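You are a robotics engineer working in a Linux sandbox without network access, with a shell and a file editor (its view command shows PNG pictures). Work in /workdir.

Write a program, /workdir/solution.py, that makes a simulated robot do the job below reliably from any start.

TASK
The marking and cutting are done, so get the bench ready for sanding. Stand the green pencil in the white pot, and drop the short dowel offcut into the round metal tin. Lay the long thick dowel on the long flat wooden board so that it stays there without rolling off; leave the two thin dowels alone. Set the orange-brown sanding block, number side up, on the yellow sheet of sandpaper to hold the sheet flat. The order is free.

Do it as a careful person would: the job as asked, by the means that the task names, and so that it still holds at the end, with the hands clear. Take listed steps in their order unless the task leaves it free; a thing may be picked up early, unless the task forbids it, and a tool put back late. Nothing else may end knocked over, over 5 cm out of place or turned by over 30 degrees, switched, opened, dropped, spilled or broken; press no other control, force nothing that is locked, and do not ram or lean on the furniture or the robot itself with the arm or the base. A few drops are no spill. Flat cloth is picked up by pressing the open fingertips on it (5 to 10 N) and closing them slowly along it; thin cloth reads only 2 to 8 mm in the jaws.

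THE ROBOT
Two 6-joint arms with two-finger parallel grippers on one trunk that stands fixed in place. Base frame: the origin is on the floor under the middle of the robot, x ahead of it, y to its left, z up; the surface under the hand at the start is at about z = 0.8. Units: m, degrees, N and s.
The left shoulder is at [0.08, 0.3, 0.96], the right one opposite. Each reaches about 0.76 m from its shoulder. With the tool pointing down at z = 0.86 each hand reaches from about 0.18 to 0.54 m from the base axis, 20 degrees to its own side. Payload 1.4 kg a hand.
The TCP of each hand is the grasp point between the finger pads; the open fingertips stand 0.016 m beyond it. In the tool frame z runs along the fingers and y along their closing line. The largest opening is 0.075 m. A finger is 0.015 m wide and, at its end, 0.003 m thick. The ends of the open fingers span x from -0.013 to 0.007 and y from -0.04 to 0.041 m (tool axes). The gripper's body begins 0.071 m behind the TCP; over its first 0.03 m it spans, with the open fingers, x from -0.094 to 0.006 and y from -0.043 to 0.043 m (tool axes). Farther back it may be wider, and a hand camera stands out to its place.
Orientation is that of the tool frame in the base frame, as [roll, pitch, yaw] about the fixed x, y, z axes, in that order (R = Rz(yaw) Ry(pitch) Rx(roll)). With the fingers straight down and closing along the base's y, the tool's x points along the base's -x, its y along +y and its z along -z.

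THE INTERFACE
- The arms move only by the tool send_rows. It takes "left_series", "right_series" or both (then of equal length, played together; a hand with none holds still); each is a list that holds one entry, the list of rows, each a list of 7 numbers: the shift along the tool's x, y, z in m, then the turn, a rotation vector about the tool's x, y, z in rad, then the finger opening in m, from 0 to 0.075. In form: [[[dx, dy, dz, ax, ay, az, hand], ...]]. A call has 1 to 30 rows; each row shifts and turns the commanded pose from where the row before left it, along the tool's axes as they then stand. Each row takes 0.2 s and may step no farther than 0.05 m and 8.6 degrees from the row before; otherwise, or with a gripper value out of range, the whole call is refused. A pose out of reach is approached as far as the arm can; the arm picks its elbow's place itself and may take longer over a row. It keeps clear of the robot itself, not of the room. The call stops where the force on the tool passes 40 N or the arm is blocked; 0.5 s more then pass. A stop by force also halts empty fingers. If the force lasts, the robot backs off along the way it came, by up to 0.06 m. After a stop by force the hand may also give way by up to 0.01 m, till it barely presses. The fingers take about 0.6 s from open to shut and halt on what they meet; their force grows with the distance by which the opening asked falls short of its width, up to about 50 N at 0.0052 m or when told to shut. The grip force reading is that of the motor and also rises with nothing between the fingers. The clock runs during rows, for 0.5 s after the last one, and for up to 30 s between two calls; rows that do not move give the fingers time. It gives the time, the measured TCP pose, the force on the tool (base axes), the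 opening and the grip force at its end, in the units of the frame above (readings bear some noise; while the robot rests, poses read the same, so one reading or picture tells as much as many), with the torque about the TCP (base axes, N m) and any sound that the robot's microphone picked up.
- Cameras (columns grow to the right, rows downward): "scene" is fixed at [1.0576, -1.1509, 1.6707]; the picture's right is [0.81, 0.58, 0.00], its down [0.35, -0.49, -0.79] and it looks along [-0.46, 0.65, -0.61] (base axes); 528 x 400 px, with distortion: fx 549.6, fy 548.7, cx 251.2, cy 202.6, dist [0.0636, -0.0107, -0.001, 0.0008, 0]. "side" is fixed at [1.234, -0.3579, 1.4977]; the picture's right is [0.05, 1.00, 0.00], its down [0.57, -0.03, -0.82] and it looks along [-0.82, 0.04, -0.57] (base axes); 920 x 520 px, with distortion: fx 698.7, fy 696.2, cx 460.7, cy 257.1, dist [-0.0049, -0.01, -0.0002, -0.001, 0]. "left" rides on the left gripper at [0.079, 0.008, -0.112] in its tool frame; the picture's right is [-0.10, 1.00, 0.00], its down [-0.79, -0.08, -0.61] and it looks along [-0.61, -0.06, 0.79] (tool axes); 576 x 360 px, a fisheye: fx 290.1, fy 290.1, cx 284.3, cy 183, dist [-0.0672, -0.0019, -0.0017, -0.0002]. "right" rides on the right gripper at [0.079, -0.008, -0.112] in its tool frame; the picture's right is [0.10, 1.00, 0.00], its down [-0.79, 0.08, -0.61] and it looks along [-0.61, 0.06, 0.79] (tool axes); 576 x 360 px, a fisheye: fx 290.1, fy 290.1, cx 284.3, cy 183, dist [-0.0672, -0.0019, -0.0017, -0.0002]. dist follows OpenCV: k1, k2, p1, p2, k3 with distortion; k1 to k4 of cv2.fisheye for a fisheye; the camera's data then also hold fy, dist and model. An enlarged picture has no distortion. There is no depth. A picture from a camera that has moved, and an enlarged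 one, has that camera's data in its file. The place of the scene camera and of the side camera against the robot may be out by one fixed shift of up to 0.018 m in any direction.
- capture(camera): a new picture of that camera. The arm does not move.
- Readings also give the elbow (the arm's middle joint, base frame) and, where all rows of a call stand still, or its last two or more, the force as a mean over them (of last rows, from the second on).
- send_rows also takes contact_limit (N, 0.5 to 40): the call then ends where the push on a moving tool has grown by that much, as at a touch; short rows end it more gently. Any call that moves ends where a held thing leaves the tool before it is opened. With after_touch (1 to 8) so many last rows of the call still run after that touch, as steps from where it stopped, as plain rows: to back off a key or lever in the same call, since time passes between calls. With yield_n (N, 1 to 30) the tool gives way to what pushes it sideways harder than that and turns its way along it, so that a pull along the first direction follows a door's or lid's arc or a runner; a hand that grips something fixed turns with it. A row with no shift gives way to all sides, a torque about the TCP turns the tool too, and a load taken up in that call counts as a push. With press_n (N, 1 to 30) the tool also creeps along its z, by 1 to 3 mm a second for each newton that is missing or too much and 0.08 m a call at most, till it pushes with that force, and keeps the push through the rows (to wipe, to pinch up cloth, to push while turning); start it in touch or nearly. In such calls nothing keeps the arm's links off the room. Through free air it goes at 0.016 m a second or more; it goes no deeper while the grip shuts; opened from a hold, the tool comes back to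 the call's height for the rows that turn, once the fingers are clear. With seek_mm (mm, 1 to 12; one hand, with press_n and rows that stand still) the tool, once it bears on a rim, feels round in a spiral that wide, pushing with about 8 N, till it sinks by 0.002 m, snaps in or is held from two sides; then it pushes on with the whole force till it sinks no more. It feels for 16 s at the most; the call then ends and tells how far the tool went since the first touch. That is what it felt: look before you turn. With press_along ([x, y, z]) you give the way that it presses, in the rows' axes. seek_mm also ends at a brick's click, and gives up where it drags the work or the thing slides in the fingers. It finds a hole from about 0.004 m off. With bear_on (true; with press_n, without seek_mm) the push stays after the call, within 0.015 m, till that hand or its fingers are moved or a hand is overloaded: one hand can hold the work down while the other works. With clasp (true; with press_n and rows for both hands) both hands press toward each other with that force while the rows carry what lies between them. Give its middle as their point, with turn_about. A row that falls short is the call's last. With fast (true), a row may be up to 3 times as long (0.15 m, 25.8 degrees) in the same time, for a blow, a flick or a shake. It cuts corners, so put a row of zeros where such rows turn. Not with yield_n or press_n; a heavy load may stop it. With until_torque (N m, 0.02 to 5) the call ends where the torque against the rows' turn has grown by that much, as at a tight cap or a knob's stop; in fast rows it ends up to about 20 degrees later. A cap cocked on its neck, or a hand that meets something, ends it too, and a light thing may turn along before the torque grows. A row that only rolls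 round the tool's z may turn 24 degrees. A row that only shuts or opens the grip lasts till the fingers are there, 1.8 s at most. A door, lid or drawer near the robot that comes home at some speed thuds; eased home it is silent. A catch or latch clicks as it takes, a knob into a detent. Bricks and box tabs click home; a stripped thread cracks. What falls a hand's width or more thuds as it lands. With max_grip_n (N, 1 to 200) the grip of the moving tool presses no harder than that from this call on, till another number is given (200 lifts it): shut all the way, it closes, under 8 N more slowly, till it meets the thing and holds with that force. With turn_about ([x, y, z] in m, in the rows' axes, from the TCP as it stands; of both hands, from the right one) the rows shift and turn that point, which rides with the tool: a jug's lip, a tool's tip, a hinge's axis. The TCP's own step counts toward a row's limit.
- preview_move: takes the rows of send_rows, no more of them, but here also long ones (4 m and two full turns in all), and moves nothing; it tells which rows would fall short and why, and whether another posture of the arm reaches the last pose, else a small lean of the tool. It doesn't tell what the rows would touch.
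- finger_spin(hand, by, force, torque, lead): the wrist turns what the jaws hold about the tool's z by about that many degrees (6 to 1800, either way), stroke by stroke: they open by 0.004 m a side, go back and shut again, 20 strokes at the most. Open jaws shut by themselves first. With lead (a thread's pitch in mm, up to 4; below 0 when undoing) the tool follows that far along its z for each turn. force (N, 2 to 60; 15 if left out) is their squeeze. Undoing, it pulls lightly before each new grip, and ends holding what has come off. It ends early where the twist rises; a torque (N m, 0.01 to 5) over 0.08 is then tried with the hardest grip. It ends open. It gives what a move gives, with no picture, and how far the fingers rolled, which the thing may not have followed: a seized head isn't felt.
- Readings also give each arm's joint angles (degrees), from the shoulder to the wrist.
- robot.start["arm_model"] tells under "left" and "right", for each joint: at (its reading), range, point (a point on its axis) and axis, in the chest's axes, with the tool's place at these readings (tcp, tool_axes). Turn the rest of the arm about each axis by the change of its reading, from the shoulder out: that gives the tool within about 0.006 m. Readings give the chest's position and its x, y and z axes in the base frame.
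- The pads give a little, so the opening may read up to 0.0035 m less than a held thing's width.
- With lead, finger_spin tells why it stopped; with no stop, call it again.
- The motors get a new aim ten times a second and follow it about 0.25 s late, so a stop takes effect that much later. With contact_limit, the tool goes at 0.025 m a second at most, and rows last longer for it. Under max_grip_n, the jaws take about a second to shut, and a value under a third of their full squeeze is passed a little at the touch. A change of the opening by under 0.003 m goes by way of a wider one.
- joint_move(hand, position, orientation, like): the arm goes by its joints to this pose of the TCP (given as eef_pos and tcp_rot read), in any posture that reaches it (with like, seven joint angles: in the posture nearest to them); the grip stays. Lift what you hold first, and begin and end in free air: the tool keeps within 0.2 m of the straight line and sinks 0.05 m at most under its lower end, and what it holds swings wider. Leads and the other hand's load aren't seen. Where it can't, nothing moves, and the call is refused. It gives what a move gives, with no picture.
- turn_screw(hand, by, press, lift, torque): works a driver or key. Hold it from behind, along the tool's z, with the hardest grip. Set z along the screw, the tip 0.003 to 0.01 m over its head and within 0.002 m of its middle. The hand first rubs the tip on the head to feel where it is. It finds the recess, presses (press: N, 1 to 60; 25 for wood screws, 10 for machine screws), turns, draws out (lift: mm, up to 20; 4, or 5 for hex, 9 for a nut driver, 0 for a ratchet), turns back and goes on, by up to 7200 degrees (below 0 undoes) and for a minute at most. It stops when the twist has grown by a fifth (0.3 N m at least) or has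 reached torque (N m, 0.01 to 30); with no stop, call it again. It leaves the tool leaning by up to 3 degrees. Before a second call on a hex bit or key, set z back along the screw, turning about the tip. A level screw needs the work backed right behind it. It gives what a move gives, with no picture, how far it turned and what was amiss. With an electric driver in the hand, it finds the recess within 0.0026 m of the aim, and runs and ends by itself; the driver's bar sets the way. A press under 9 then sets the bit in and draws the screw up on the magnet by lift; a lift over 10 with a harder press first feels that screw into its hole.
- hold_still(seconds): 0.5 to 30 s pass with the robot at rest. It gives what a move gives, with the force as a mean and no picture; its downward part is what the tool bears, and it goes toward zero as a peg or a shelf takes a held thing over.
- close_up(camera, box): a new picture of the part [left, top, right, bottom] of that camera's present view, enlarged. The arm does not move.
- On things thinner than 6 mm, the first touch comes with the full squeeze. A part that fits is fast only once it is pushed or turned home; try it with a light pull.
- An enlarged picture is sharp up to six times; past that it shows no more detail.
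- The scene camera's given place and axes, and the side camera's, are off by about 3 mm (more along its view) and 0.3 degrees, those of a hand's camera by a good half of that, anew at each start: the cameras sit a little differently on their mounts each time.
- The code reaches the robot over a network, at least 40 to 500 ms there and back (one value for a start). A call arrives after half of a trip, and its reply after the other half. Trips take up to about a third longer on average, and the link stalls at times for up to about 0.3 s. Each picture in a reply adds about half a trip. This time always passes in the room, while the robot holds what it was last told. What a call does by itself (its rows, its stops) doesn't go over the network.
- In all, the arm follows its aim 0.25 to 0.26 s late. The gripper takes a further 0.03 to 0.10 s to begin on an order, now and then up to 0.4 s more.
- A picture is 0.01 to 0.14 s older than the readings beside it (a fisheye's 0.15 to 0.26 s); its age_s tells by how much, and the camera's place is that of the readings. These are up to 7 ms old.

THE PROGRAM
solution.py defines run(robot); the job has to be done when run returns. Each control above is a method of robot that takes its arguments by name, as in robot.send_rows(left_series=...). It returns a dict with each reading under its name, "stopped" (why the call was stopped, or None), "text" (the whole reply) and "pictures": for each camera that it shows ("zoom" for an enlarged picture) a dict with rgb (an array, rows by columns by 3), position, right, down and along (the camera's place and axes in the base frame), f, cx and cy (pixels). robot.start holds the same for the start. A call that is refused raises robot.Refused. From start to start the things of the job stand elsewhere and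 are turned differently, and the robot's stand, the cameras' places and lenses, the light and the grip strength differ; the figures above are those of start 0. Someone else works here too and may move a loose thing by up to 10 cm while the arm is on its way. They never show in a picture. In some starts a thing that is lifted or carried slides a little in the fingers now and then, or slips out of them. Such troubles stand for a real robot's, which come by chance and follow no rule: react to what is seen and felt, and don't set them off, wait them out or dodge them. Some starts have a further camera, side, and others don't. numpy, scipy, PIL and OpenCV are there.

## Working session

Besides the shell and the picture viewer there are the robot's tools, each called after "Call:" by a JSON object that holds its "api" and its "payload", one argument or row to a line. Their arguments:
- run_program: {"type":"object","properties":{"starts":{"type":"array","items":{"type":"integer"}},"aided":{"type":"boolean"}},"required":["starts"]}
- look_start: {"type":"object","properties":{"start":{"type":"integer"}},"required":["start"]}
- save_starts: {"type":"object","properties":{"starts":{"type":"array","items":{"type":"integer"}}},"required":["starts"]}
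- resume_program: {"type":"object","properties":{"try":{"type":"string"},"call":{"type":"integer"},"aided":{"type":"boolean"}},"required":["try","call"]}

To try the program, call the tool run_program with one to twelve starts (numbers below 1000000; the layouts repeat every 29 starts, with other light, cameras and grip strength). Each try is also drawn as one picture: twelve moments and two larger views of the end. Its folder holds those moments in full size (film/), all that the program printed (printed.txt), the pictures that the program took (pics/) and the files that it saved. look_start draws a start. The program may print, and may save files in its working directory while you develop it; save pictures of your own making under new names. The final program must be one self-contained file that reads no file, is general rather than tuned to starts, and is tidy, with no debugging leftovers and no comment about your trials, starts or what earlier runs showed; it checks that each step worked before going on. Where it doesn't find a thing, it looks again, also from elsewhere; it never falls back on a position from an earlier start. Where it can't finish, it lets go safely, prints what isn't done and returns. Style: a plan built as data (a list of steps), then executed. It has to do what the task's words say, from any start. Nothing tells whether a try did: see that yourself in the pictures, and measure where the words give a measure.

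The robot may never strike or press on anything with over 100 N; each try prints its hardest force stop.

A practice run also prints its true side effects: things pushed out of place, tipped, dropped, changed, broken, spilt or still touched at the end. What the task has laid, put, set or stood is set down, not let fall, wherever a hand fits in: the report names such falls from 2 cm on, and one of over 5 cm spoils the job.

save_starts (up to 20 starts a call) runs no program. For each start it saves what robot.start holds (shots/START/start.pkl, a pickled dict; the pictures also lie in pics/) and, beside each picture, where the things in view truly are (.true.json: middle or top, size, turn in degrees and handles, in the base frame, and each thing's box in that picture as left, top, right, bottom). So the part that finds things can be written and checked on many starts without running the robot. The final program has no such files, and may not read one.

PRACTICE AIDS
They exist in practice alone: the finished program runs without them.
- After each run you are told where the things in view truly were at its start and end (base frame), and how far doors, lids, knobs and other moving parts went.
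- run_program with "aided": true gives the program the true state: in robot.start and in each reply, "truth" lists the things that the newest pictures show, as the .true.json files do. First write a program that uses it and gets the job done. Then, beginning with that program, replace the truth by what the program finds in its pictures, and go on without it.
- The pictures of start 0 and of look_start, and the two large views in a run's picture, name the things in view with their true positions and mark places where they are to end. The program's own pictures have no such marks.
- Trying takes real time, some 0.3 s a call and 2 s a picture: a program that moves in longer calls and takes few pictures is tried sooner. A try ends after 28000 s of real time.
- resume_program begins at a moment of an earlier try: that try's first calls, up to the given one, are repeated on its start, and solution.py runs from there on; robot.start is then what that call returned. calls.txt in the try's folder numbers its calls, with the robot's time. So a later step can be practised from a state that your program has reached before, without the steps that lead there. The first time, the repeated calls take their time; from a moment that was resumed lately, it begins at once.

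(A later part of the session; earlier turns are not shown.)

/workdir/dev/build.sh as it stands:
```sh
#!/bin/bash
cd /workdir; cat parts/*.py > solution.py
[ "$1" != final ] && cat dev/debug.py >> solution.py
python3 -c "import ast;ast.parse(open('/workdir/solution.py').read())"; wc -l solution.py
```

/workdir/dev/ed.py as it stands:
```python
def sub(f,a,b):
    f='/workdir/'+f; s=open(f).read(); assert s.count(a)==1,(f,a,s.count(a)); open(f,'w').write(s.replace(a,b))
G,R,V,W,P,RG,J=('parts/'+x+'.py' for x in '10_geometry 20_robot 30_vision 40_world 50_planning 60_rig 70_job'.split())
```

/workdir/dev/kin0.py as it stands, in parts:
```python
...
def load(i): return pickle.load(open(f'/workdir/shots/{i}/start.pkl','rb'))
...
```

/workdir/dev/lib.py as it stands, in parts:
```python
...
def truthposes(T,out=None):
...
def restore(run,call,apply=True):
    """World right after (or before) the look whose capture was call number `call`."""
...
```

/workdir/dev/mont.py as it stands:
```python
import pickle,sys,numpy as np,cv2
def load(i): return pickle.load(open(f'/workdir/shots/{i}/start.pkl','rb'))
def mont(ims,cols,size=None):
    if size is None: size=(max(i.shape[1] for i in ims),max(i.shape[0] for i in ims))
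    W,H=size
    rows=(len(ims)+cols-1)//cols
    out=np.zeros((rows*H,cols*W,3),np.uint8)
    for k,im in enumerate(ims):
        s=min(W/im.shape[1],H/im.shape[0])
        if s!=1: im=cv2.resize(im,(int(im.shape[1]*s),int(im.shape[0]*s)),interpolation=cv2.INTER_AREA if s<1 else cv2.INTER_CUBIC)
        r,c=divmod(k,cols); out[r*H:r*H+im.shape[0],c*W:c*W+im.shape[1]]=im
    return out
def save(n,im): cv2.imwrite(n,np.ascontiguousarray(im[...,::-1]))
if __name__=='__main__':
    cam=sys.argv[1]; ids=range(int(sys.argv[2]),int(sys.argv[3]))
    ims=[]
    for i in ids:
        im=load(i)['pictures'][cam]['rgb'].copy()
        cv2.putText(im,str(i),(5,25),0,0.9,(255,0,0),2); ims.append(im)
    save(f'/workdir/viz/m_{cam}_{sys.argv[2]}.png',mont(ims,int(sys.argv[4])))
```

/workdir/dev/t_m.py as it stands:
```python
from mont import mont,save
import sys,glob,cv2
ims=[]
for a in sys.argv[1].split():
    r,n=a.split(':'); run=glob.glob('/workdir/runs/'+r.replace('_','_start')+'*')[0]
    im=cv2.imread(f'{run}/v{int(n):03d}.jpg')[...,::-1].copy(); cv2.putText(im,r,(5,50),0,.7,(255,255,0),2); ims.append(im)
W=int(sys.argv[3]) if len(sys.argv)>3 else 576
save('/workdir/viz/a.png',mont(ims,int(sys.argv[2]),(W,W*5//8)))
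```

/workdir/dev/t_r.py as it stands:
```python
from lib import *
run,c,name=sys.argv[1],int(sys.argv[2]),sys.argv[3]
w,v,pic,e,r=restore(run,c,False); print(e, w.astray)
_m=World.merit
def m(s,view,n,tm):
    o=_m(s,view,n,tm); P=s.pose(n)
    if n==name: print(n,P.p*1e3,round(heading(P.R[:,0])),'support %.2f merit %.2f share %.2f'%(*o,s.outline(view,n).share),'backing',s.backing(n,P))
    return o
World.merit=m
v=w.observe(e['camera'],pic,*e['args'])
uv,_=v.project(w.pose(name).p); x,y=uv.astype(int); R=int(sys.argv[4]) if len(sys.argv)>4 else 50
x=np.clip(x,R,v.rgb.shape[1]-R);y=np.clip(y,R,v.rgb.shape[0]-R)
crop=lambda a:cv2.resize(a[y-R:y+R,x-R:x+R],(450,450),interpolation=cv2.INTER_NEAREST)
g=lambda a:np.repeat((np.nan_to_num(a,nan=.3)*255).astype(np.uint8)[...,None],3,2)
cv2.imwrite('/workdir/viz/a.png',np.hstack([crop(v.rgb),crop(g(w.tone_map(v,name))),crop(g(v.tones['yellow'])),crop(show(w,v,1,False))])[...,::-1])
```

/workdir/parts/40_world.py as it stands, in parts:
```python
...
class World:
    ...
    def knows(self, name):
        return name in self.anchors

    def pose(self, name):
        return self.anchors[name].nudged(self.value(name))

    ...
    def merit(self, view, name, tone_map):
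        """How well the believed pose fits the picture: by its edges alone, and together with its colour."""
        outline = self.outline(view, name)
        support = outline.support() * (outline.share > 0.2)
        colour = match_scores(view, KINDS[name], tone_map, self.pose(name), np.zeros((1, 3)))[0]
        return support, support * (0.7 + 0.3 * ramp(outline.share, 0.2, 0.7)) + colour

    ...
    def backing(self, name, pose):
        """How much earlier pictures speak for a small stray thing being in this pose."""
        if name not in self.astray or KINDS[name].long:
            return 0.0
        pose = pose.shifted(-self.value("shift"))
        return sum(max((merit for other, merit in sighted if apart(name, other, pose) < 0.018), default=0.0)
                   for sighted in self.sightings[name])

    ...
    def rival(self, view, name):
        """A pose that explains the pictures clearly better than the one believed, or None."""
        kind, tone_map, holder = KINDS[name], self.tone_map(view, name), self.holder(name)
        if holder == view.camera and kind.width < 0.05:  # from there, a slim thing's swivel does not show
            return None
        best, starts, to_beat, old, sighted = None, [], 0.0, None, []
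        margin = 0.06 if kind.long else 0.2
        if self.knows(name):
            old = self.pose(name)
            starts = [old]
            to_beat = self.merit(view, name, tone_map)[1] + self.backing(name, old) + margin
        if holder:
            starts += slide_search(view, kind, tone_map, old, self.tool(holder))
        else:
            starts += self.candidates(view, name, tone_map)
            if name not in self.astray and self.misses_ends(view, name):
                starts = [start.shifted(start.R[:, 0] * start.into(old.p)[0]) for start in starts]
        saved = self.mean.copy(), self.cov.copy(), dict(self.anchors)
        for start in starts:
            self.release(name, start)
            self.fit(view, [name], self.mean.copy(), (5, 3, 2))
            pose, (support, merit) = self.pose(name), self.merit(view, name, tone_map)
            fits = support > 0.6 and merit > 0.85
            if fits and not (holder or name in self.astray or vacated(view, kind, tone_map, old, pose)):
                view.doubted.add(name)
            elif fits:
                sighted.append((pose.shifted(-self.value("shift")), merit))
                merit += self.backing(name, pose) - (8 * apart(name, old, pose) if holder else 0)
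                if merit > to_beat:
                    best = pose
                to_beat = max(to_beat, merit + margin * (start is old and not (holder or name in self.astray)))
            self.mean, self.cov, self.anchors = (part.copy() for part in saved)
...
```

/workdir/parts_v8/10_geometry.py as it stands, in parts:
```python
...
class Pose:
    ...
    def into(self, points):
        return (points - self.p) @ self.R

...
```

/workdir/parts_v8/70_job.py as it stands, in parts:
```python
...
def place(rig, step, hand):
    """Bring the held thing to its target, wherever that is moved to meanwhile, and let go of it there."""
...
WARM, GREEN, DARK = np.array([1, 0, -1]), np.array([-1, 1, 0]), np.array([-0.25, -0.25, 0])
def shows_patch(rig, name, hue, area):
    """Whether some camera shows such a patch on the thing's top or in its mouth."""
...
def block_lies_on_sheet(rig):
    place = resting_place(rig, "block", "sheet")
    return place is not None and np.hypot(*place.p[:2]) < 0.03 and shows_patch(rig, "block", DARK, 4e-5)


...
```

View /workdir/runs/028_start270/film.png

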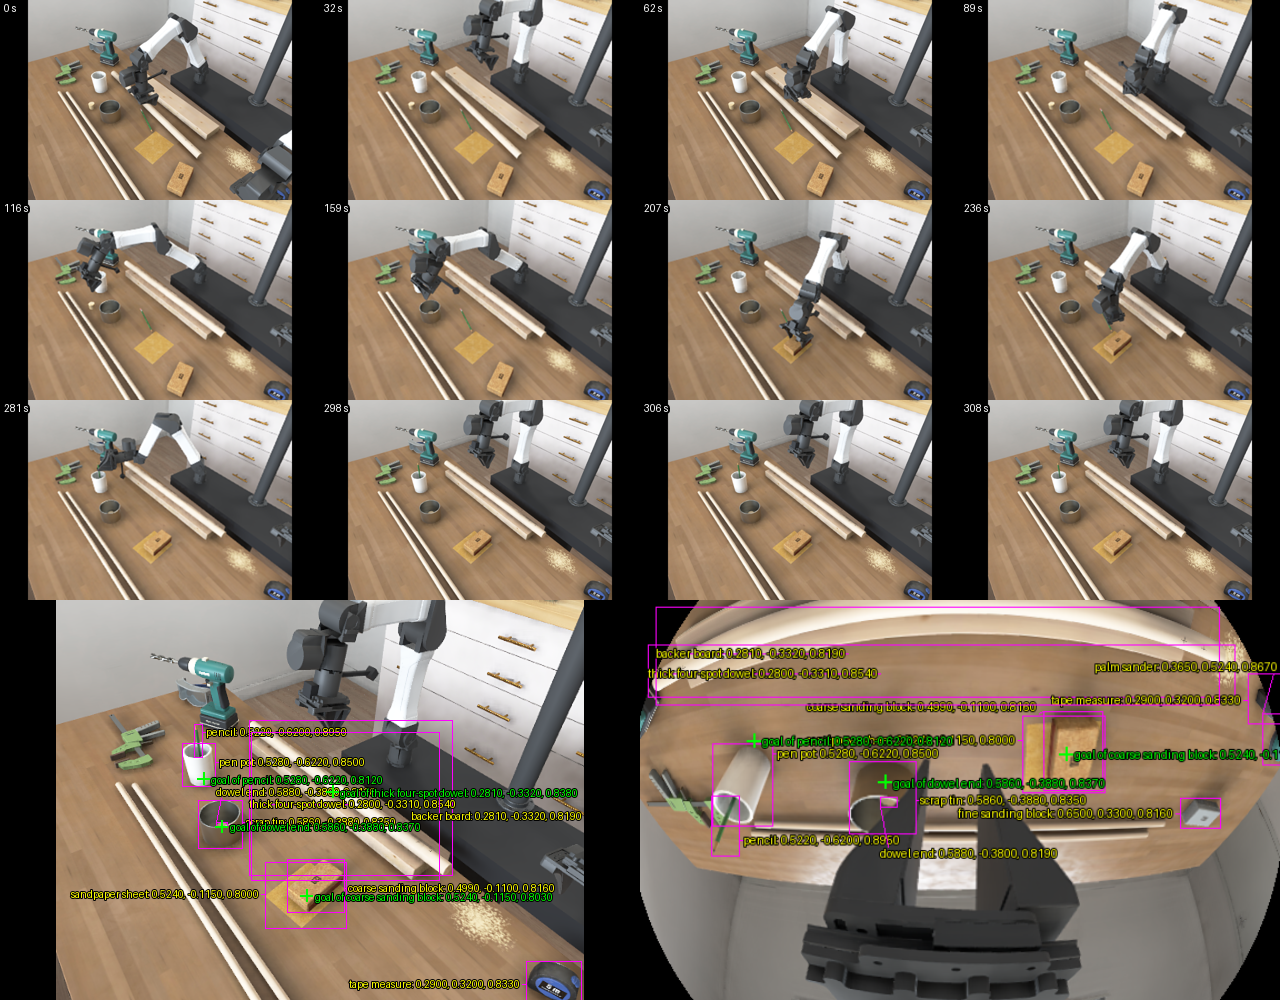

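```bash
cd /workdir/dev; export OPENBLAS_NUM_THREADS=1; cat > t_bl.py <<'EOF'
from lib import *
for d in sorted(glob.glob(f'/workdir/runs/{sys.argv[1]}/log.pkl')):
    L=pickle.load(open(d,'rb')); T={}; last=None; n=0; out=''
    hist=[]
    for e in L:
        if e[0]=='look': continue
        n+=1
        if 'truth' in e[2] and e[0]=='capture':
            t=e[2]['truth']; t=t['things'] if isinstance(t,dict) else t
            truthposes(t,T)
            if 'block' in T and 'sheet' in T: hist.append((n,T['sheet'].into(T['block'].p)*1e3,T['sheet'].p.copy()))
    held=[h for h in hist if h[1][2]>20 and np.hypot(*h[1][:2])<60]
    if held: print(d.split('/')[3],'last held',held[-1][0],held[-1][1],'end',hist[-1][1],'d',(hist[-1][1]-held[-1][1])[:2],'sheet moved',(hist[-1][2]-hist[0][2])[:2]*1e3)
EOF
python3 t_bl.py "02[1-8]*"; cat ../parts/60_rig.py
```

```text
022_start215 last held 147 [ 1.2  0.8 36. ] end [-1.   0.2 16. ] d [-2.1 -0.6] sheet moved [0. 0.]
022_start220 last held 121 [-1.8  1.3 34. ] end [-3.6  2.7 16. ] d [-1.8  1.3] sheet moved [0. 0.]
022_start221 last held 290 [ 1.  -0.2 36. ] end [-3.7 -3.4 16. ] d [-4.6 -3.2] sheet moved [-1.  0.]
022_start222 last held 144 [ 2.  -0.4 37. ] end [-0.2 -1.  16. ] d [-2.1 -0.6] sheet moved [0. 0.]
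022_start227 last held 140 [-6.9  1.2 49. ] end [-2.8  1.5 16. ] d [4.1 0.3] sheet moved [1. 0.]
022_start228 last held 115 [ 0.4  2.  30. ] end [20.7 -3.6 16. ] d [20.3 -5.6] sheet moved [-21.   2.]
022_start229 last held 114 [ 1.2  0.8 36. ] end [-0.8  1.2 16. ] d [-2.   0.4] sheet moved [14.  3.]
022_start230 last held 195 [-4.9  0.9 39. ] end [-8.9  1.6 16. ] d [-3.9  0.7] sheet moved [0. 0.]
022_start231 last held 111 [ 0.  0. 39.] end [ 0.1  1.  16. ] d [0.1 1. ] sheet moved [15.  3.]
022_start232 last held 113 [-2.1 -0.6 37. ] end [-4.3 -1.3 16. ] d [-2.1 -0.6] sheet moved [0. 0.]
022_start233 last held 114 [-3.   0.5 38. ] end [-5.1 -0.1 16. ] d [-2.1 -0.7] sheet moved [0. 0.]
022_start234 last held 117 [-0.2 -1.  33. ] end [-0.4 -2.  16. ] d [-0.2 -1. ] sheet moved [0. 1.]
023_start221 last held 116 [-4.5 -2.2 40. ] end [-4.8 -4.2 16. ] d [-0.3 -2. ] sheet moved [-1.  1.]
023_start222 last held 114 [-2.   0.4 32. ] end [-2.   0.3 16. ] d [-0. -0.] sheet moved [0. 0.]
023_start228 last held 117 [-1.   0.2 35. ] end [-2.   0.4 16. ] d [-1.   0.2] sheet moved [0. 0.]
023_start230 last held 114 [-4.1 -0.3 38. ] end [-7.1  0.3 16. ] d [-3.   0.5] sheet moved [1. 0.]
023_start235 last held 116 [-1.   0.2 38. ] end [-2.1 -0.6 16. ] d [-1.2 -0.8] sheet moved [0. 0.]
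023_start236 last held 110 [-1.2 -0.8 41. ] end [-2.8  1.5 16. ] d [-1.6  2.3] sheet moved [0. 0.]
023_start237 last held 167 [ 0.3 13.1 34. ] end [-0.7 13.3 16. ] d [-1.1  0.2] sheet moved [ 1. -1.]
023_start238 last held 185 [ 0.  0. 33.] end [ 0.8 -1.2 16. ] d [ 0.8 -1.2] sheet moved [1. 1.]
023_start239 last held 113 [ 1.2  0.8 38. ] end [ 2.1  0.6 16. ] d [ 1.  -0.2] sheet moved [0. 0.]
023_start240 last held 114 [ 1.  -0.2 39. ] end [ 2.5 -3.5 16. ] d [ 1.5 -3.3] sheet moved [-3.  2.]
023_start241 last held 121 [ 1.  -0.2 39. ] end [-1.2 -0.8 16. ] d [-2.1 -0.6] sheet moved [0. 0.]
023_start242 last held 113 [ 0.  0. 37.] end [-3.1 -0.4 16. ] d [-3.1 -0.4] sheet moved [0. 0.]
026_start243 last held 116 [-2.   0.4 36. ] end [-2.1 -0.6 16. ] d [-0.2 -1. ] sheet moved [0. 0.]
026_start244 last held 134 [ 0.  0. 36.] end [-2.   0.3 16. ] d [-2.   0.3] sheet moved [0. 0.]
026_start245 last held 109 [ 0.  0. 39.] end [-1.   0.2 16. ] d [-1.   0.2] sheet moved [0. 0.]
026_start247 last held 112 [-2.1 -0.6 38. ] end [-3.1 -0.4 16. ] d [-1.   0.2] sheet moved [0. 0.]
026_start248 last held 112 [-1.   0.2 39. ] end [-2.1 -0.6 16. ] d [-1.2 -0.8] sheet moved [0. 0.]
026_start249 last held 115 [-3.8  1.7 30. ] end [-2.8  1.5 16. ] d [ 1.  -0.2] sheet moved [0. 0.]
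026_start250 last held 151 [ 0.2  1.  37. ] end [-0.5  3.1 16. ] d [-0.6  2.1] sheet moved [-2.  0.]
027_start243 last held 245 [-0.2 -1.  40. ] end [-0.2 -1.  16. ] d [ 0. -0.] sheet moved [0. 0.]
027_start251 last held 243 [-4.1 -0.3 36. ] end [-6.3 -0.9 16. ] d [-2.1 -0.7] sheet moved [0. 0.]
027_start252 last held 197 [-3.2  4.6 54. ] end [-5.  6. 16.] d [-1.8  1.3] sheet moved [0. 0.]
027_start253 last held 236 [ 2.  -0.3 36. ] end [ 0.  0. 16.] d [-2.   0.3] sheet moved [-1. -1.]
027_start254 last held 237 [ 0.2  1.  34. ] end [-1.6  2.3 16. ] d [-1.8  1.3] sheet moved [0. 0.]
028_start266 last held 113 [-0.3 15.3 36. ] end [-0.6 14.3 16. ] d [-0.3 -1. ] sheet moved [ 2. -1.]
028_start270 last held 114 [ 1.2  0.8 38. ] end [-23.8   9.2  16. ] d [-24.9   8.4] sheet moved [ 4. -5.]
028_start281 last held 152 [ 2.  -0.4 37. ] end [-0.2 -1.  16. ] d [-2.1 -0.6] sheet moved [0. 0.]
028_start310 last held 143 [ 2.1  0.6 38. ] end [ 2.1  0.6 16. ] d [0. 0.] sheet moved [1. 0.]


# ---------------------------------------------------------------- moving and looking

class Trouble(Exception):
    """An attempt cannot go on as planned."""


SETBACKS = (Trouble, LookupError, ValueError)  # the last two: a thing that is not known, a fit without a solution
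FRICTION = np.radians([0.16, 0.58, 0.2, 0.1, 0.15, 0.15])  # how far a moving joint trails its command
PRESSING = 0.018  # a command this far ahead of the tool means that something is in the way


def read_pose(hand, joints):
    """The tool pose that the robot reports at these joint readings."""
    return Pose(SHOULDER[hand]) @ link_poses(joints)[5] @ TOOL_AT_ZERO


def resample(postures, marks, wanted):
    return np.stack([np.interp(wanted, marks, column) for column in postures.T], -1)


class Rig:
    """The robot, driven by where its tools truly are."""

    def __init__(self, robot):
        self.robot, self.world = robot, World()
        self.fixed_cameras = [camera for camera in ("scene", "side") if camera in robot.start["pictures"]]
        self.note(robot.start)
        self.aims, self.openings = dict(self.world.joints), dict.fromkeys(HANDS, OPEN)
        self.drags = dict.fromkeys(HANDS, np.zeros(6))  # the way that each joint last moved

    def note(self, reply):
        for hand in HANDS:
            turned = Rotation.from_euler("xyz", reply[f"{hand}_tcp_rot"], degrees=True)
            tool = Pose(reply[f"{hand}_eef_pos"] - SHOULDER[hand], turned.as_matrix())
            self.world.move_arm(hand, joints_for(tool), reply[f"{hand}_width"])

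    def send(self, aims):
        """Command each named hand's postures, one a row and in step, with the present openings."""
        rows = {hand: np.vstack([self.aims[hand], postures]) for hand, postures in aims.items()}
        steps = np.max([np.diff(way_along(read_pose(hand, rows[hand]))) for hand in rows], axis=0)
        marks = np.r_[0, np.cumsum(np.ceil(steps / 0.042))]
        for first in range(0, int(marks[-1]), 30):
            wanted = np.arange(first, min(first + 30, marks[-1]) + 1)
            self.play({hand: resample(rows[hand], marks, wanted) for hand in rows})

    def play(self, rows, **options):
        """One call of the robot; a stop or a lost load raises Trouble."""
        series = {}
        for hand, postures in rows.items():
            poses = read_pose(hand, postures)
            steps = poses[:-1].inverse() @ poses[1:]
            openings = np.full(len(steps.p), self.openings[hand])
            series[f"{hand}_series"] = [np.c_[steps.p, rotvec(steps.R), openings].tolist()]
        try:
            reply = self.robot.send_rows(**series, **options)
        except self.robot.Refused as refusal:
            raise Trouble(f"a move was refused ({refusal})") from refusal
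        self.note(reply)
        stopped = reply["stopped"] or next((key for key in reply if "out of reach" in key), None)
        for hand, postures in rows.items():
            self.aims[hand] = postures[-1]
            if stopped:
                self.aims[hand], self.drags[hand] = self.world.joints[hand], np.zeros(6)
            load = self.world.loads[hand]
            if load and not self.holds(hand, load[0]):
                self.world.lose_track(self.world.lose_hold(hand))
                raise Trouble(f"the {load[0]} slipped out of the fingers")
        if stopped:
            raise Trouble(stopped)

    def follow(self, hand, path, speed, keep_bias, friction=FRICTION):
        """Move through close-set postures, starting and ending gently, with the command ahead by the friction.

        What the command is ahead beyond that is kept or let fade."""
        way = way_along(read_pose(hand, path))
        count = int(np.ceil(1.3 * way[-1] / (0.2 * speed)))
        pace = np.minimum(1.6 * np.sin((np.arange(count) + 0.5) / count * np.pi), 1)
        parts = np.cumsum(pace) / pace.sum()
        rows = resample(path, way, parts * way[-1])
        last, drag, aims = self.world.joints[hand], self.drags[hand], []
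        bias = self.aims[hand] - last - friction * drag
        for row, part in zip(rows, parts):
            drag, last = np.clip(drag + (row - last) / np.radians(0.2), -1, 1), row
            aims.append(row + friction * drag + bias * (1 if keep_bias else 1 - part))
        self.drags[hand] = drag
        self.send({hand: np.clip(aims + aims[-1:], JOINT_LOW, JOINT_HIGH)})

    def travel(self, hand, goal):
        """Go to a posture by a free way."""
        for _ in range(2):
            path = route(self.world, hand, goal, max(self.world.widths[hand], self.openings[hand]))
            if path is None:
                raise Trouble(f"there is no free way for the {hand} hand")
            self.follow(hand, path, 0.12 if self.world.loads[hand] else 0.17, keep_bias=False)
            if np.linalg.norm(self.lead(hand)) < 0.03:
                return
            self.aims[hand] = self.world.joints[hand]

    def glide(self, hand, tool, speed=0.06, friction=FRICTION):
        """Go straight to a tool pose."""
        start = self.world.tool(hand)
        line = start.nudged(np.outer(np.linspace(0, 1, 15), tool.minus(start)))
        self.follow(hand, np.clip(self.world.reach(hand, line), JOINT_LOW, JOINT_HIGH), speed, True, friction)

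    def in_step(self, tools):
        """Take both hands through their tool poses together."""
        aims = {hand: self.world.reach(hand, tools[hand]) + self.aims[hand] - self.world.joints[hand] for hand in tools}
        self.send({hand: np.clip(aims[hand], JOINT_LOW, JOINT_HIGH) for hand in aims})

    def shift(self, hand, by, speed=0.06):
        """Go straight by that much, or as far as the joints allow."""
        line = self.world.tool(hand).shifted(np.outer(np.linspace(0, 1, 15), by))
        room = joint_room(self.world.reach(hand, line))
        allowed = np.minimum.accumulate(room) >= min(0, room[0])
        self.glide(hand, Pose(line.p[allowed][-1], line.R), speed)

    def lead(self, hand):
        """How far the command lies ahead of the tool."""
        return read_pose(hand, self.aims[hand]).p - read_pose(hand, self.world.joints[hand]).p

    def settle(self, hand, tool, tolerance, sideways=np.inf):
        """Go straight to a tool pose and work off what is left, but not against a hindrance. Returns the miss.

        Along the closing line the tolerance may be tighter."""
        for boldness in (1, 0.6, 0.4, 0.3, 0.2, 0.2):
            self.glide(hand, tool, 0.04, boldness * FRICTION)
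            miss = tool.p - self.world.tool(hand).p
            arrived = np.linalg.norm(miss) < tolerance and abs(miss @ tool.R[:, 1]) < sideways
            if arrived or self.lead(hand) @ unit(miss) > PRESSING:
                break
        return np.linalg.norm(miss)

    def ease(self, hand):
        """Stop pushing: command the posture that the arm has."""
        self.drags[hand] = np.zeros(6)
        self.send({hand: [self.world.joints[hand]] * 2})

    def withdraw(self, hand):
        """Stop pushing, and draw the hand up and back till it is over the job's things."""
        tool = self.world.tool(hand)
        if tool.p[2] < OVERHEAD_Z - 0.01:
            way = unit(UP - 0.5 * tool.R[:, 2])
            self.ease(hand)
            self.shift(hand, way * min(0.07, (OVERHEAD_Z - tool.p[2]) / way[2]))
            self.travel(hand, overhead(self.world, hand, self.world.tool(hand)))

    def jaws(self, hand, opening, rows=3, force=200):
        self.openings[hand] = float(np.clip(opening, 0, OPEN))
        self.play({hand: np.tile(self.aims[hand], (1 + rows, 1))}, max_grip_n=force)

    def holds(self, hand, name):
        return abs(self.world.widths[hand] - KINDS[name].width + 0.001) < 0.004

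    def look(self, camera, wanted=()):
        return self.world.observe(camera, self.robot.capture(camera=camera)["pictures"][camera], wanted)

    def park(self, *hands):
        for hand in hands:
            if abs(self.world.joints[hand] - PARKED).max() > 0.05:
                self.travel(hand, PARKED)
```

```bash
cd /workdir/dev; export OPENBLAS_NUM_THREADS=1; cat > t_rel.py <<'EOF'
from lib import *
run,a,b=sys.argv[1],int(sys.argv[2]),int(sys.argv[3])
L=pickle.load(open(f'/workdir/runs/{run}/log.pkl','rb')); n=0
for e in L:
    if e[0]=='look': continue
    n+=1
    if a<=n<=b:
        r=e[2]; h='right'
        s=''
        if 'truth' in r and e[0]=='capture':
            t=r['truth']; t=t['things'] if isinstance(t,dict) else t
            s=' '.join(f"{x['name'][:9]} {x['centre']} {x.get('yaw')}" for x in t if x['name'] in('coarse sanding block','sandpaper sheet'))
        if h+'_eef_pos' in r: s+=f"t{r['t']:.1f} {np.array(r[h+'_eef_pos'])*1e3} {np.array(r[h+'_tcp_rot'])} F{np.array(r[h+'_force'])} w{r[h+'_width']*1e3:.1f} g{r[h+'_grasp_force']} {r['stopped']} {[k for k in r if 'sound' in k]}"
        print(n,e[0],s)
EOF
python3 t_rel.py 028_start270 112 124; python3 t_rel.py 022_start228 112 126; ls ../runs/028_start270/film; python3 t_m.py "028_270:110 028_270:113 028_270:120 028_270:123" 2 800
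```

```text
112 send_rows t197.8 [ 498.7 -106.4  875.7] [-177.2   32.6 -167. ] F[-5.  -2.5  0. ] w62.8 g59.8 None []
113 send_rows t199.6 [ 500.  -106.4  850.5] [-177.5   33.  -166.9] F[-0.8 -0.6  1.1] w62.8 g59.5 None []
114 capture coarse sa [0.521, -0.109, 0.838] 10.0 sandpaper [0.52, -0.11, 0.8] None
115 send_rows t202.3 [ 500.1 -106.6  833.5] [-177.5   32.9 -166.9] F[-0.1  0.   2.1] w62.8 g60.2 None []
116 send_rows t203.4 [ 498.5 -106.1  833.2] [-177.3   32.6 -166.8] F[-0.1 -0.6 -0.1] w62.8 g60.1 None []
117 send_rows t204.8 [ 498.7 -106.5  833.3] [-177.5   32.6 -166.9] F[ 0.7  0.6 -1.1] w63.4 g9.6 None []
118 send_rows t207.1 [ 498.8 -105.4  833.9] [-177.6   32.7 -166.8] F[ 0.2 -0.8 -0.6] w70.0 g0.1 None []
119 send_rows t208.9 [ 498.9 -105.5  833.9] [-177.6   32.7 -166.8] F[-2.5 -0.1 -0.6] w75.0 g0.1 None []
120 send_rows t211.6 [ 482.8 -107.7  908.3] [-177.5   32.2 -166.5] F[-0.7 -1.1 -2.3] w75.0 g0.0 None []
121 capture coarse sa [0.499, -0.11, 0.816] 10.0 sandpaper [0.524, -0.115, 0.8] None
122 send_rows t216.7 [ 317.4 -299.7 1062.9] [-179.8   15.7  179.9] F[ 1.1  0.2 -0.1] w75.0 g0.1 None []
123 hold_still t218.9 [ 317.4 -299.6 1062.9] [-179.8   15.7  179.9] F[ 1.4  0.7 -0.4] w75.0 g0.0 None []
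124 capture coarse sa [0.499, -0.11, 0.816] 10.0 sandpaper [0.524, -0.115, 0.8] None
112 capture coarse sa [0.571, -0.108, 0.854] -11.0 sandpaper [0.57, -0.11, 0.8] None
113 send_rows t195.6 [ 315.6 -299.3 1060.3] [ 179.9   15.  -179.8] F[1.6 0.3 0.7] w47.4 g0.2 None []
114 send_rows t197.2 [ 315.6 -299.3 1060.3] [ 179.9   15.  -179.8] F[0.  0.4 0.7] w47.4 g0.0 None []
115 capture coarse sa [0.57, -0.108, 0.83] -11.0 sandpaper [0.57, -0.11, 0.8] None
116 send_rows t199.5 [ 315.6 -299.3 1060.3] [ 179.9   15.  -179.9] F[ 1.   0.4 -0.2] w47.4 g0.0 None []
117 send_rows t200.5 [ 315.6 -299.3 1060.3] [ 179.9   15.  -179.9] F[ 0.9 -0.5  0.2] w47.4 g0.1 None []
118 send_rows t201.9 [ 315.6 -299.3 1060.3] [ 179.9   15.  -179.9] F[ 0.4 -0.4  0.5] w47.4 g0.1 None []
119 send_rows t205.2 [ 315.6 -299.3 1060.3] [ 179.9   15.  -179.9] F[ 0.8 -0.4  1.1] w47.4 g0.0 None []
120 send_rows t206.9 [ 315.6 -299.3 1060.4] [ 179.9   15.  -179.9] F[0.2 0.5 0.2] w47.4 g0.2 None []
121 send_rows t209.5 [ 315.5 -299.4 1060.4] [ 179.9   15.  -179.9] F[0.5 0.4 0.3] w47.4 g0.0 None []
122 capture coarse sa [0.57, -0.108, 0.816] -10.0 sandpaper [0.549, -0.108, 0.8] None
123 send_rows t215.3 [ 315.5 -299.4 1060.4] [ 179.9   15.  -179.9] F[ 1.1 -0.4  0.3] w47.4 g0.1 None []
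124 hold_still t217.4 [ 315.5 -299.4 1060.4] [ 179.9   15.  -179.9] F[1.1 0.6 0.9] w47.4 g0.0 None []
125 capture coarse sa [0.57, -0.108, 0.816] -10.0 sandpaper [0.549, -0.108, 0.8] None
126 capture coarse sa [0.57, -0.108, 0.816] -10.0 sandpaper [0.549, -0.108, 0.8] None
00_0s.png
01_32s.png
02_62s.png
03_89s.png
04_116s.png
05_159s.png
06_207s.png
07_236s.png
08_281s.png
09_298s.png
10_306s.png
11_308s.png
```

View /workdir/viz/a.png

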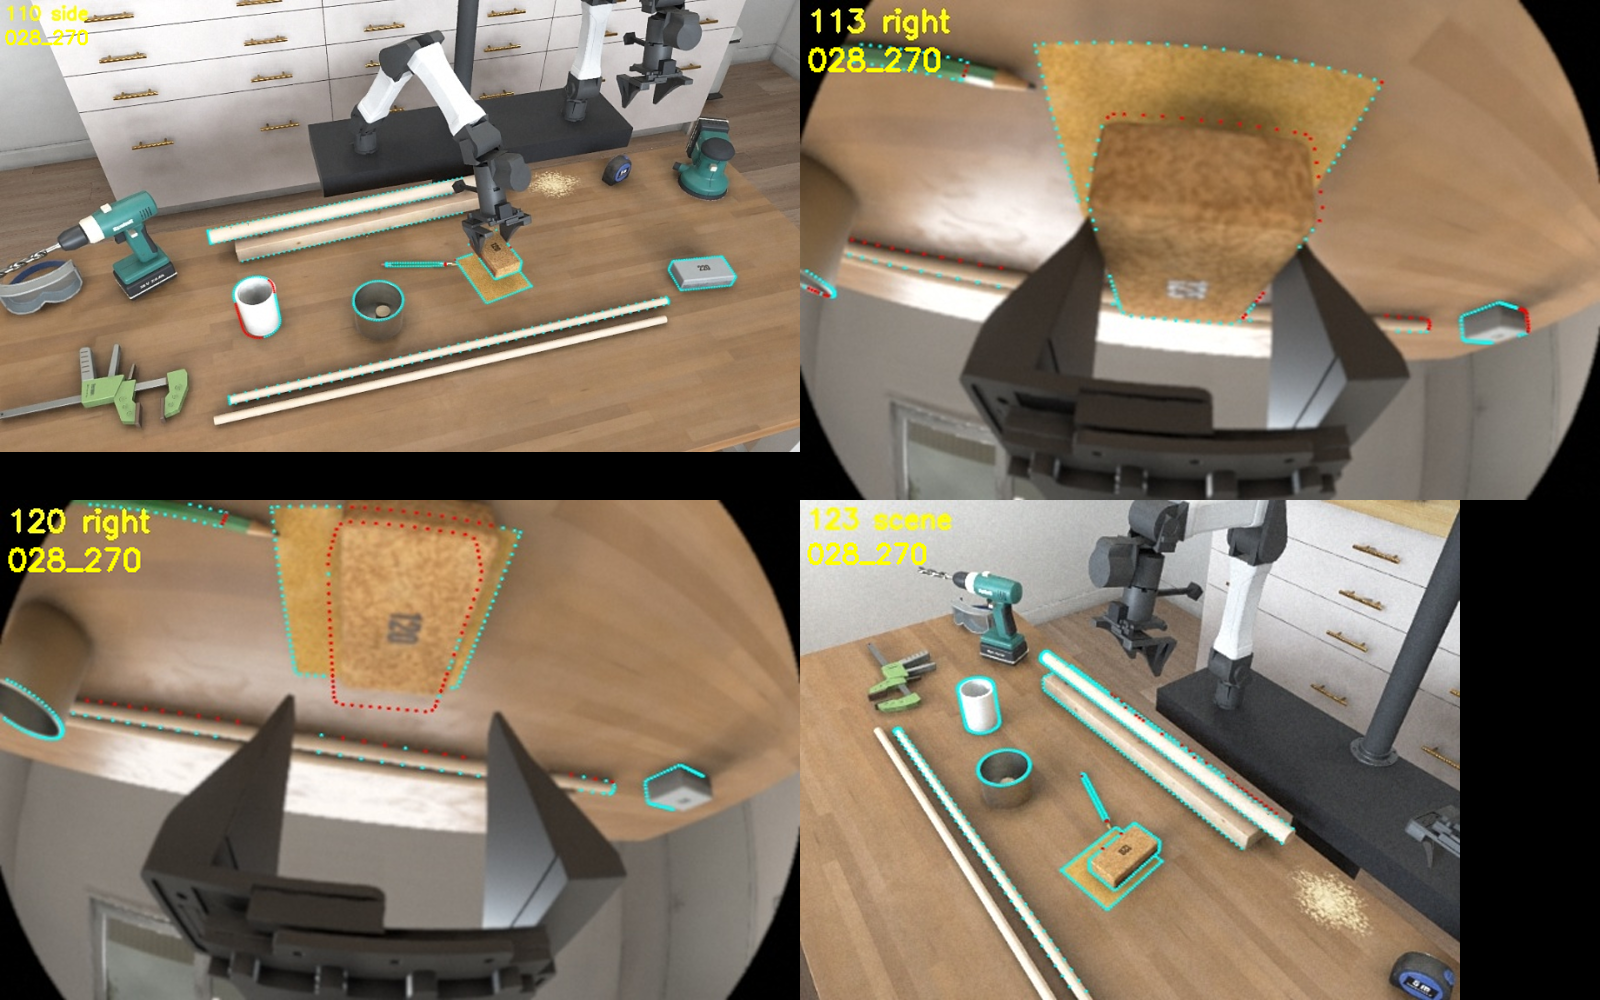

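```bash
cd /workdir/dev; export OPENBLAS_NUM_THREADS=1; cat > e.py <<'EOF'
from ed import *
sub(J,'''    return place is not None and np.hypot(*place.p[:2]) < 0.03 and shows_patch(rig, "block", DARK, 4e-5)
''','''    return place is not None and (abs(place.p[:2]) < 0.022).all() and shows_patch(rig, "block", DARK, 4e-5)
''')
EOF
python3 e.py; python3 t_r.py 028_start281 39 board;  python3 t_r.py 028_start281 42 board; python3 t_m.py "028_281:39 028_281:42" 2 800
```

```text
{'camera': 'scene', 'args': (['board'],), 'call': 39} {'grey block'}
board [ 334.8 -379.8  819. ] 93 support 1.00 merit 1.06 share 0.69 backing 0.0
board [ 334.8 -379.8  819. ] 93 support 1.00 merit 1.06 share 0.69 backing 0.0
board [ 333.9 -362.8  819. ] 93 support 1.00 merit 1.04 share 0.66 backing 0.0
board [ 338.7 -358.1  819. ] 92 support 0.88 merit 1.13 share 0.65 backing 0.0
board [ 338.7 -355.7  819. ] 92 support 0.88 merit 1.13 share 0.65 backing 0.0
{'camera': 'scene', 'args': (['board'],), 'call': 42} {'grey block'}
board [ 333.8 -357.1  819. ] 93 support 1.00 merit 1.06 share 0.69 backing 0.0
board [ 333.7 -357.1  819. ] 93 support 1.00 merit 1.06 share 0.69 backing 0.0
board [ 335.1 -381.7  819. ] 93 support 1.00 merit 1.07 share 0.73 backing 0.0
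board [ 335.  -380.9  819. ] 93 support 1.00 merit 1.08 share 0.73 backing 0.0
board [ 339.8 -383.2  819. ] 92 support 0.87 merit 1.17 share 0.73 backing 0.0
```

View /workdir/viz/a.png

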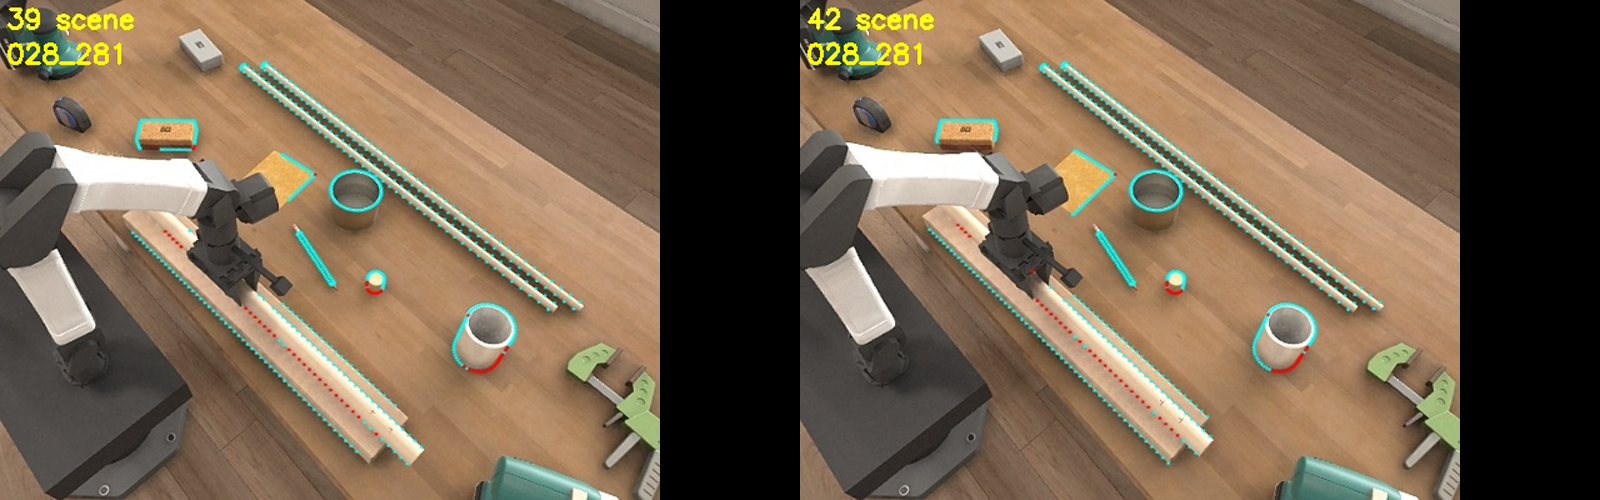

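```bash
cd /workdir/dev; export OPENBLAS_NUM_THREADS=1; cat > e.py <<'EOF'
from ed import *
sub(W,'''        margin = 0.06 if kind.long else 0.2
        if self.knows(name):
            old = self.pose(name)
            starts = [old]
            to_beat = self.merit(view, name, tone_map)[1] + self.backing(name, old) + margin
''','''        margin, least_support = 0.06 if kind.long else 0.2, 0.6
        if self.knows(name):
            old, (support, merit) = self.pose(name), self.merit(view, name, tone_map)
            starts, to_beat = [old], merit + self.backing(name, old) + margin
            if kind.long and name not in self.astray:
                least_support = max(least_support, support - 0.03)
''')
sub(W,'''            fits = support > 0.6 and merit > 0.85
''','''            fits = support > least_support and merit > 0.85
''')
EOF
python3 e.py; cat > t_tmp.py <<'EOF'
from lib import *
for c in (39,42):
    w0=restore('028_start281',c,False)[0]; w,v,*_=restore('028_start281',c); print(c,(w.pose('board').p-w0.pose('board').p)*1e3,v.seen)
EOF
python3 t_tmp.py; (python3 t_survey.py "023*" > s1.txt 2>&1 &) ; timeout 560 python3 t_survey.py "02[68]*" > s2.txt 2>&1; sleep 45; cat s1.txt s2.txt | sed 's/\[other thin dowel MISSING\]//; s/\[grey block MISSING\]//' | cut -c1-150
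```

```text
39 [ 0.   0.1 -0. ] {'other thin dowel', 'tin', 'pot', 'offcut', 'board', 'thin dowel', 'pencil', 'block', 'dowel', 'sheet'}
42 [-0.1 -0.6  0. ] {'other thin dowel', 'tin', 'pot', 'offcut', 'board', 'thin dowel', 'pencil', 'block', 'dowel', 'sheet'}
221 17s off [-7.1 -4.3] pen 5 pot 1 off 1 tin 1 dow 0 boa 2 blo 1 she 0 gre 0    [(170, -134)]
222 18s off [-5.3 -4.6] pen 3 pot 2 off 0 tin 1 dow 0 boa 1 blo 0 she 0    [(173, -134)]
228 15s off [-5.8  2.5] pen 5 pot 2 off 1 tin 1 dow 1 boa 1 blo 0 she 0 gre 2    [(172, -129)]
230 17s ok  [(173, -126)]
235 18s ok  [(171, -137), (211, 42)]
236 17s off [-2.8 -1.2] pen 4 pot 2 off 1 tin 1 dow 1 boa 1 blo 1 she 0 gre 1    [(175, -133)]
237 17s ok  [(176, -127)]
238 21s ok  si:grey block:21 [(192, -120)]
239 17s off [-7.2  2.7] pen 5 pot 2 off 1 tin 0 dow 0 boa 0 blo 1 she 0    [(170, -151)]
240 19s off [ -0.  -13.8] pen 5 pot 3 off 0 tin 1 dow 1 boa 1 blo 1 she 1    si:pencil:25 [(177, -144)]
241 15s off [ 2.1 -0.7] pen 2 pot 4 off 1 tin 1 dow 0 boa 0 blo 1 she 1     si:dowel:138 [(179, -131)]
242 20s ok  [(169, -140), (207, -342)]
243 15s off [3.  4.7] pen 9 pot 17!!! off 0 tin 1 dow 3 boa 1 blo 3 she 2    [(181, -127)]
244 16s off [-7.5 -2. ] pen 5 pot 3 off 1 tin 0 dow 0 boa 0 blo 1 she 0     [(170, -137)]
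245 15s off [-3.3  1.2] pen 3 pot 3 off 1 tin 0 dow 0 boa 1 blo 2 she 0    [(174, -130)]
246 16s off [-0.6 -4.7] pen 1 pot 3 off 1 tin 1 dow 1 boa 1 blo 1 she 1    [(176, -148)]
247 16s off [-6.7 12.5] pen 5 pot 1 off 1 tin 0 dow 1 boa 1 blo 1 she 1 gre 29!!!    sc:grey block:28 [(171, -117)]
248 18s ok  [(170, -123)]
249 16s off [-3.6  1.1] pen 6 pot 2 off 1 tin 0 dow 0 boa 1 blo 2 she 1    [(174, -131)]
250 17s off [-1.2  3.8] pen 4 pot 3 off 2 tin 1 dow 1 boa 2 blo 1 she 0    [(176, -127), (217, 174)]
266 17s ok  [(174, -110)]
270 20s off [ -8.1 -19.1] pen 10 pot 3 off 1 tin 1 dow 0 boa 1 blo 0 she 1 gre 0    [(170, -149)]
281 15s off [1.5 3. ] pen 5 pot 2 off 1 tin 1 dow 0 boa 1 blo 1 she 0    [(179, -126), (218, -156)]
310 19s ok  [(174, -138)]
```

```bash
cd /workdir/dev; ./build.sh final; cd ..; python3 -m py_compile solution.py && wc -l solution.py; grep -n "truth\|open(\|debug\|pickle" solution.py; awk 'length>120' solution.py | wc -l; md5sum solution.py; cp solution.py dev/final_a.py
```

```text
1776 solution.py
1776 solution.py
0
d31bff8eb6f976fc5b062316fb4bb0ad  solution.py
```

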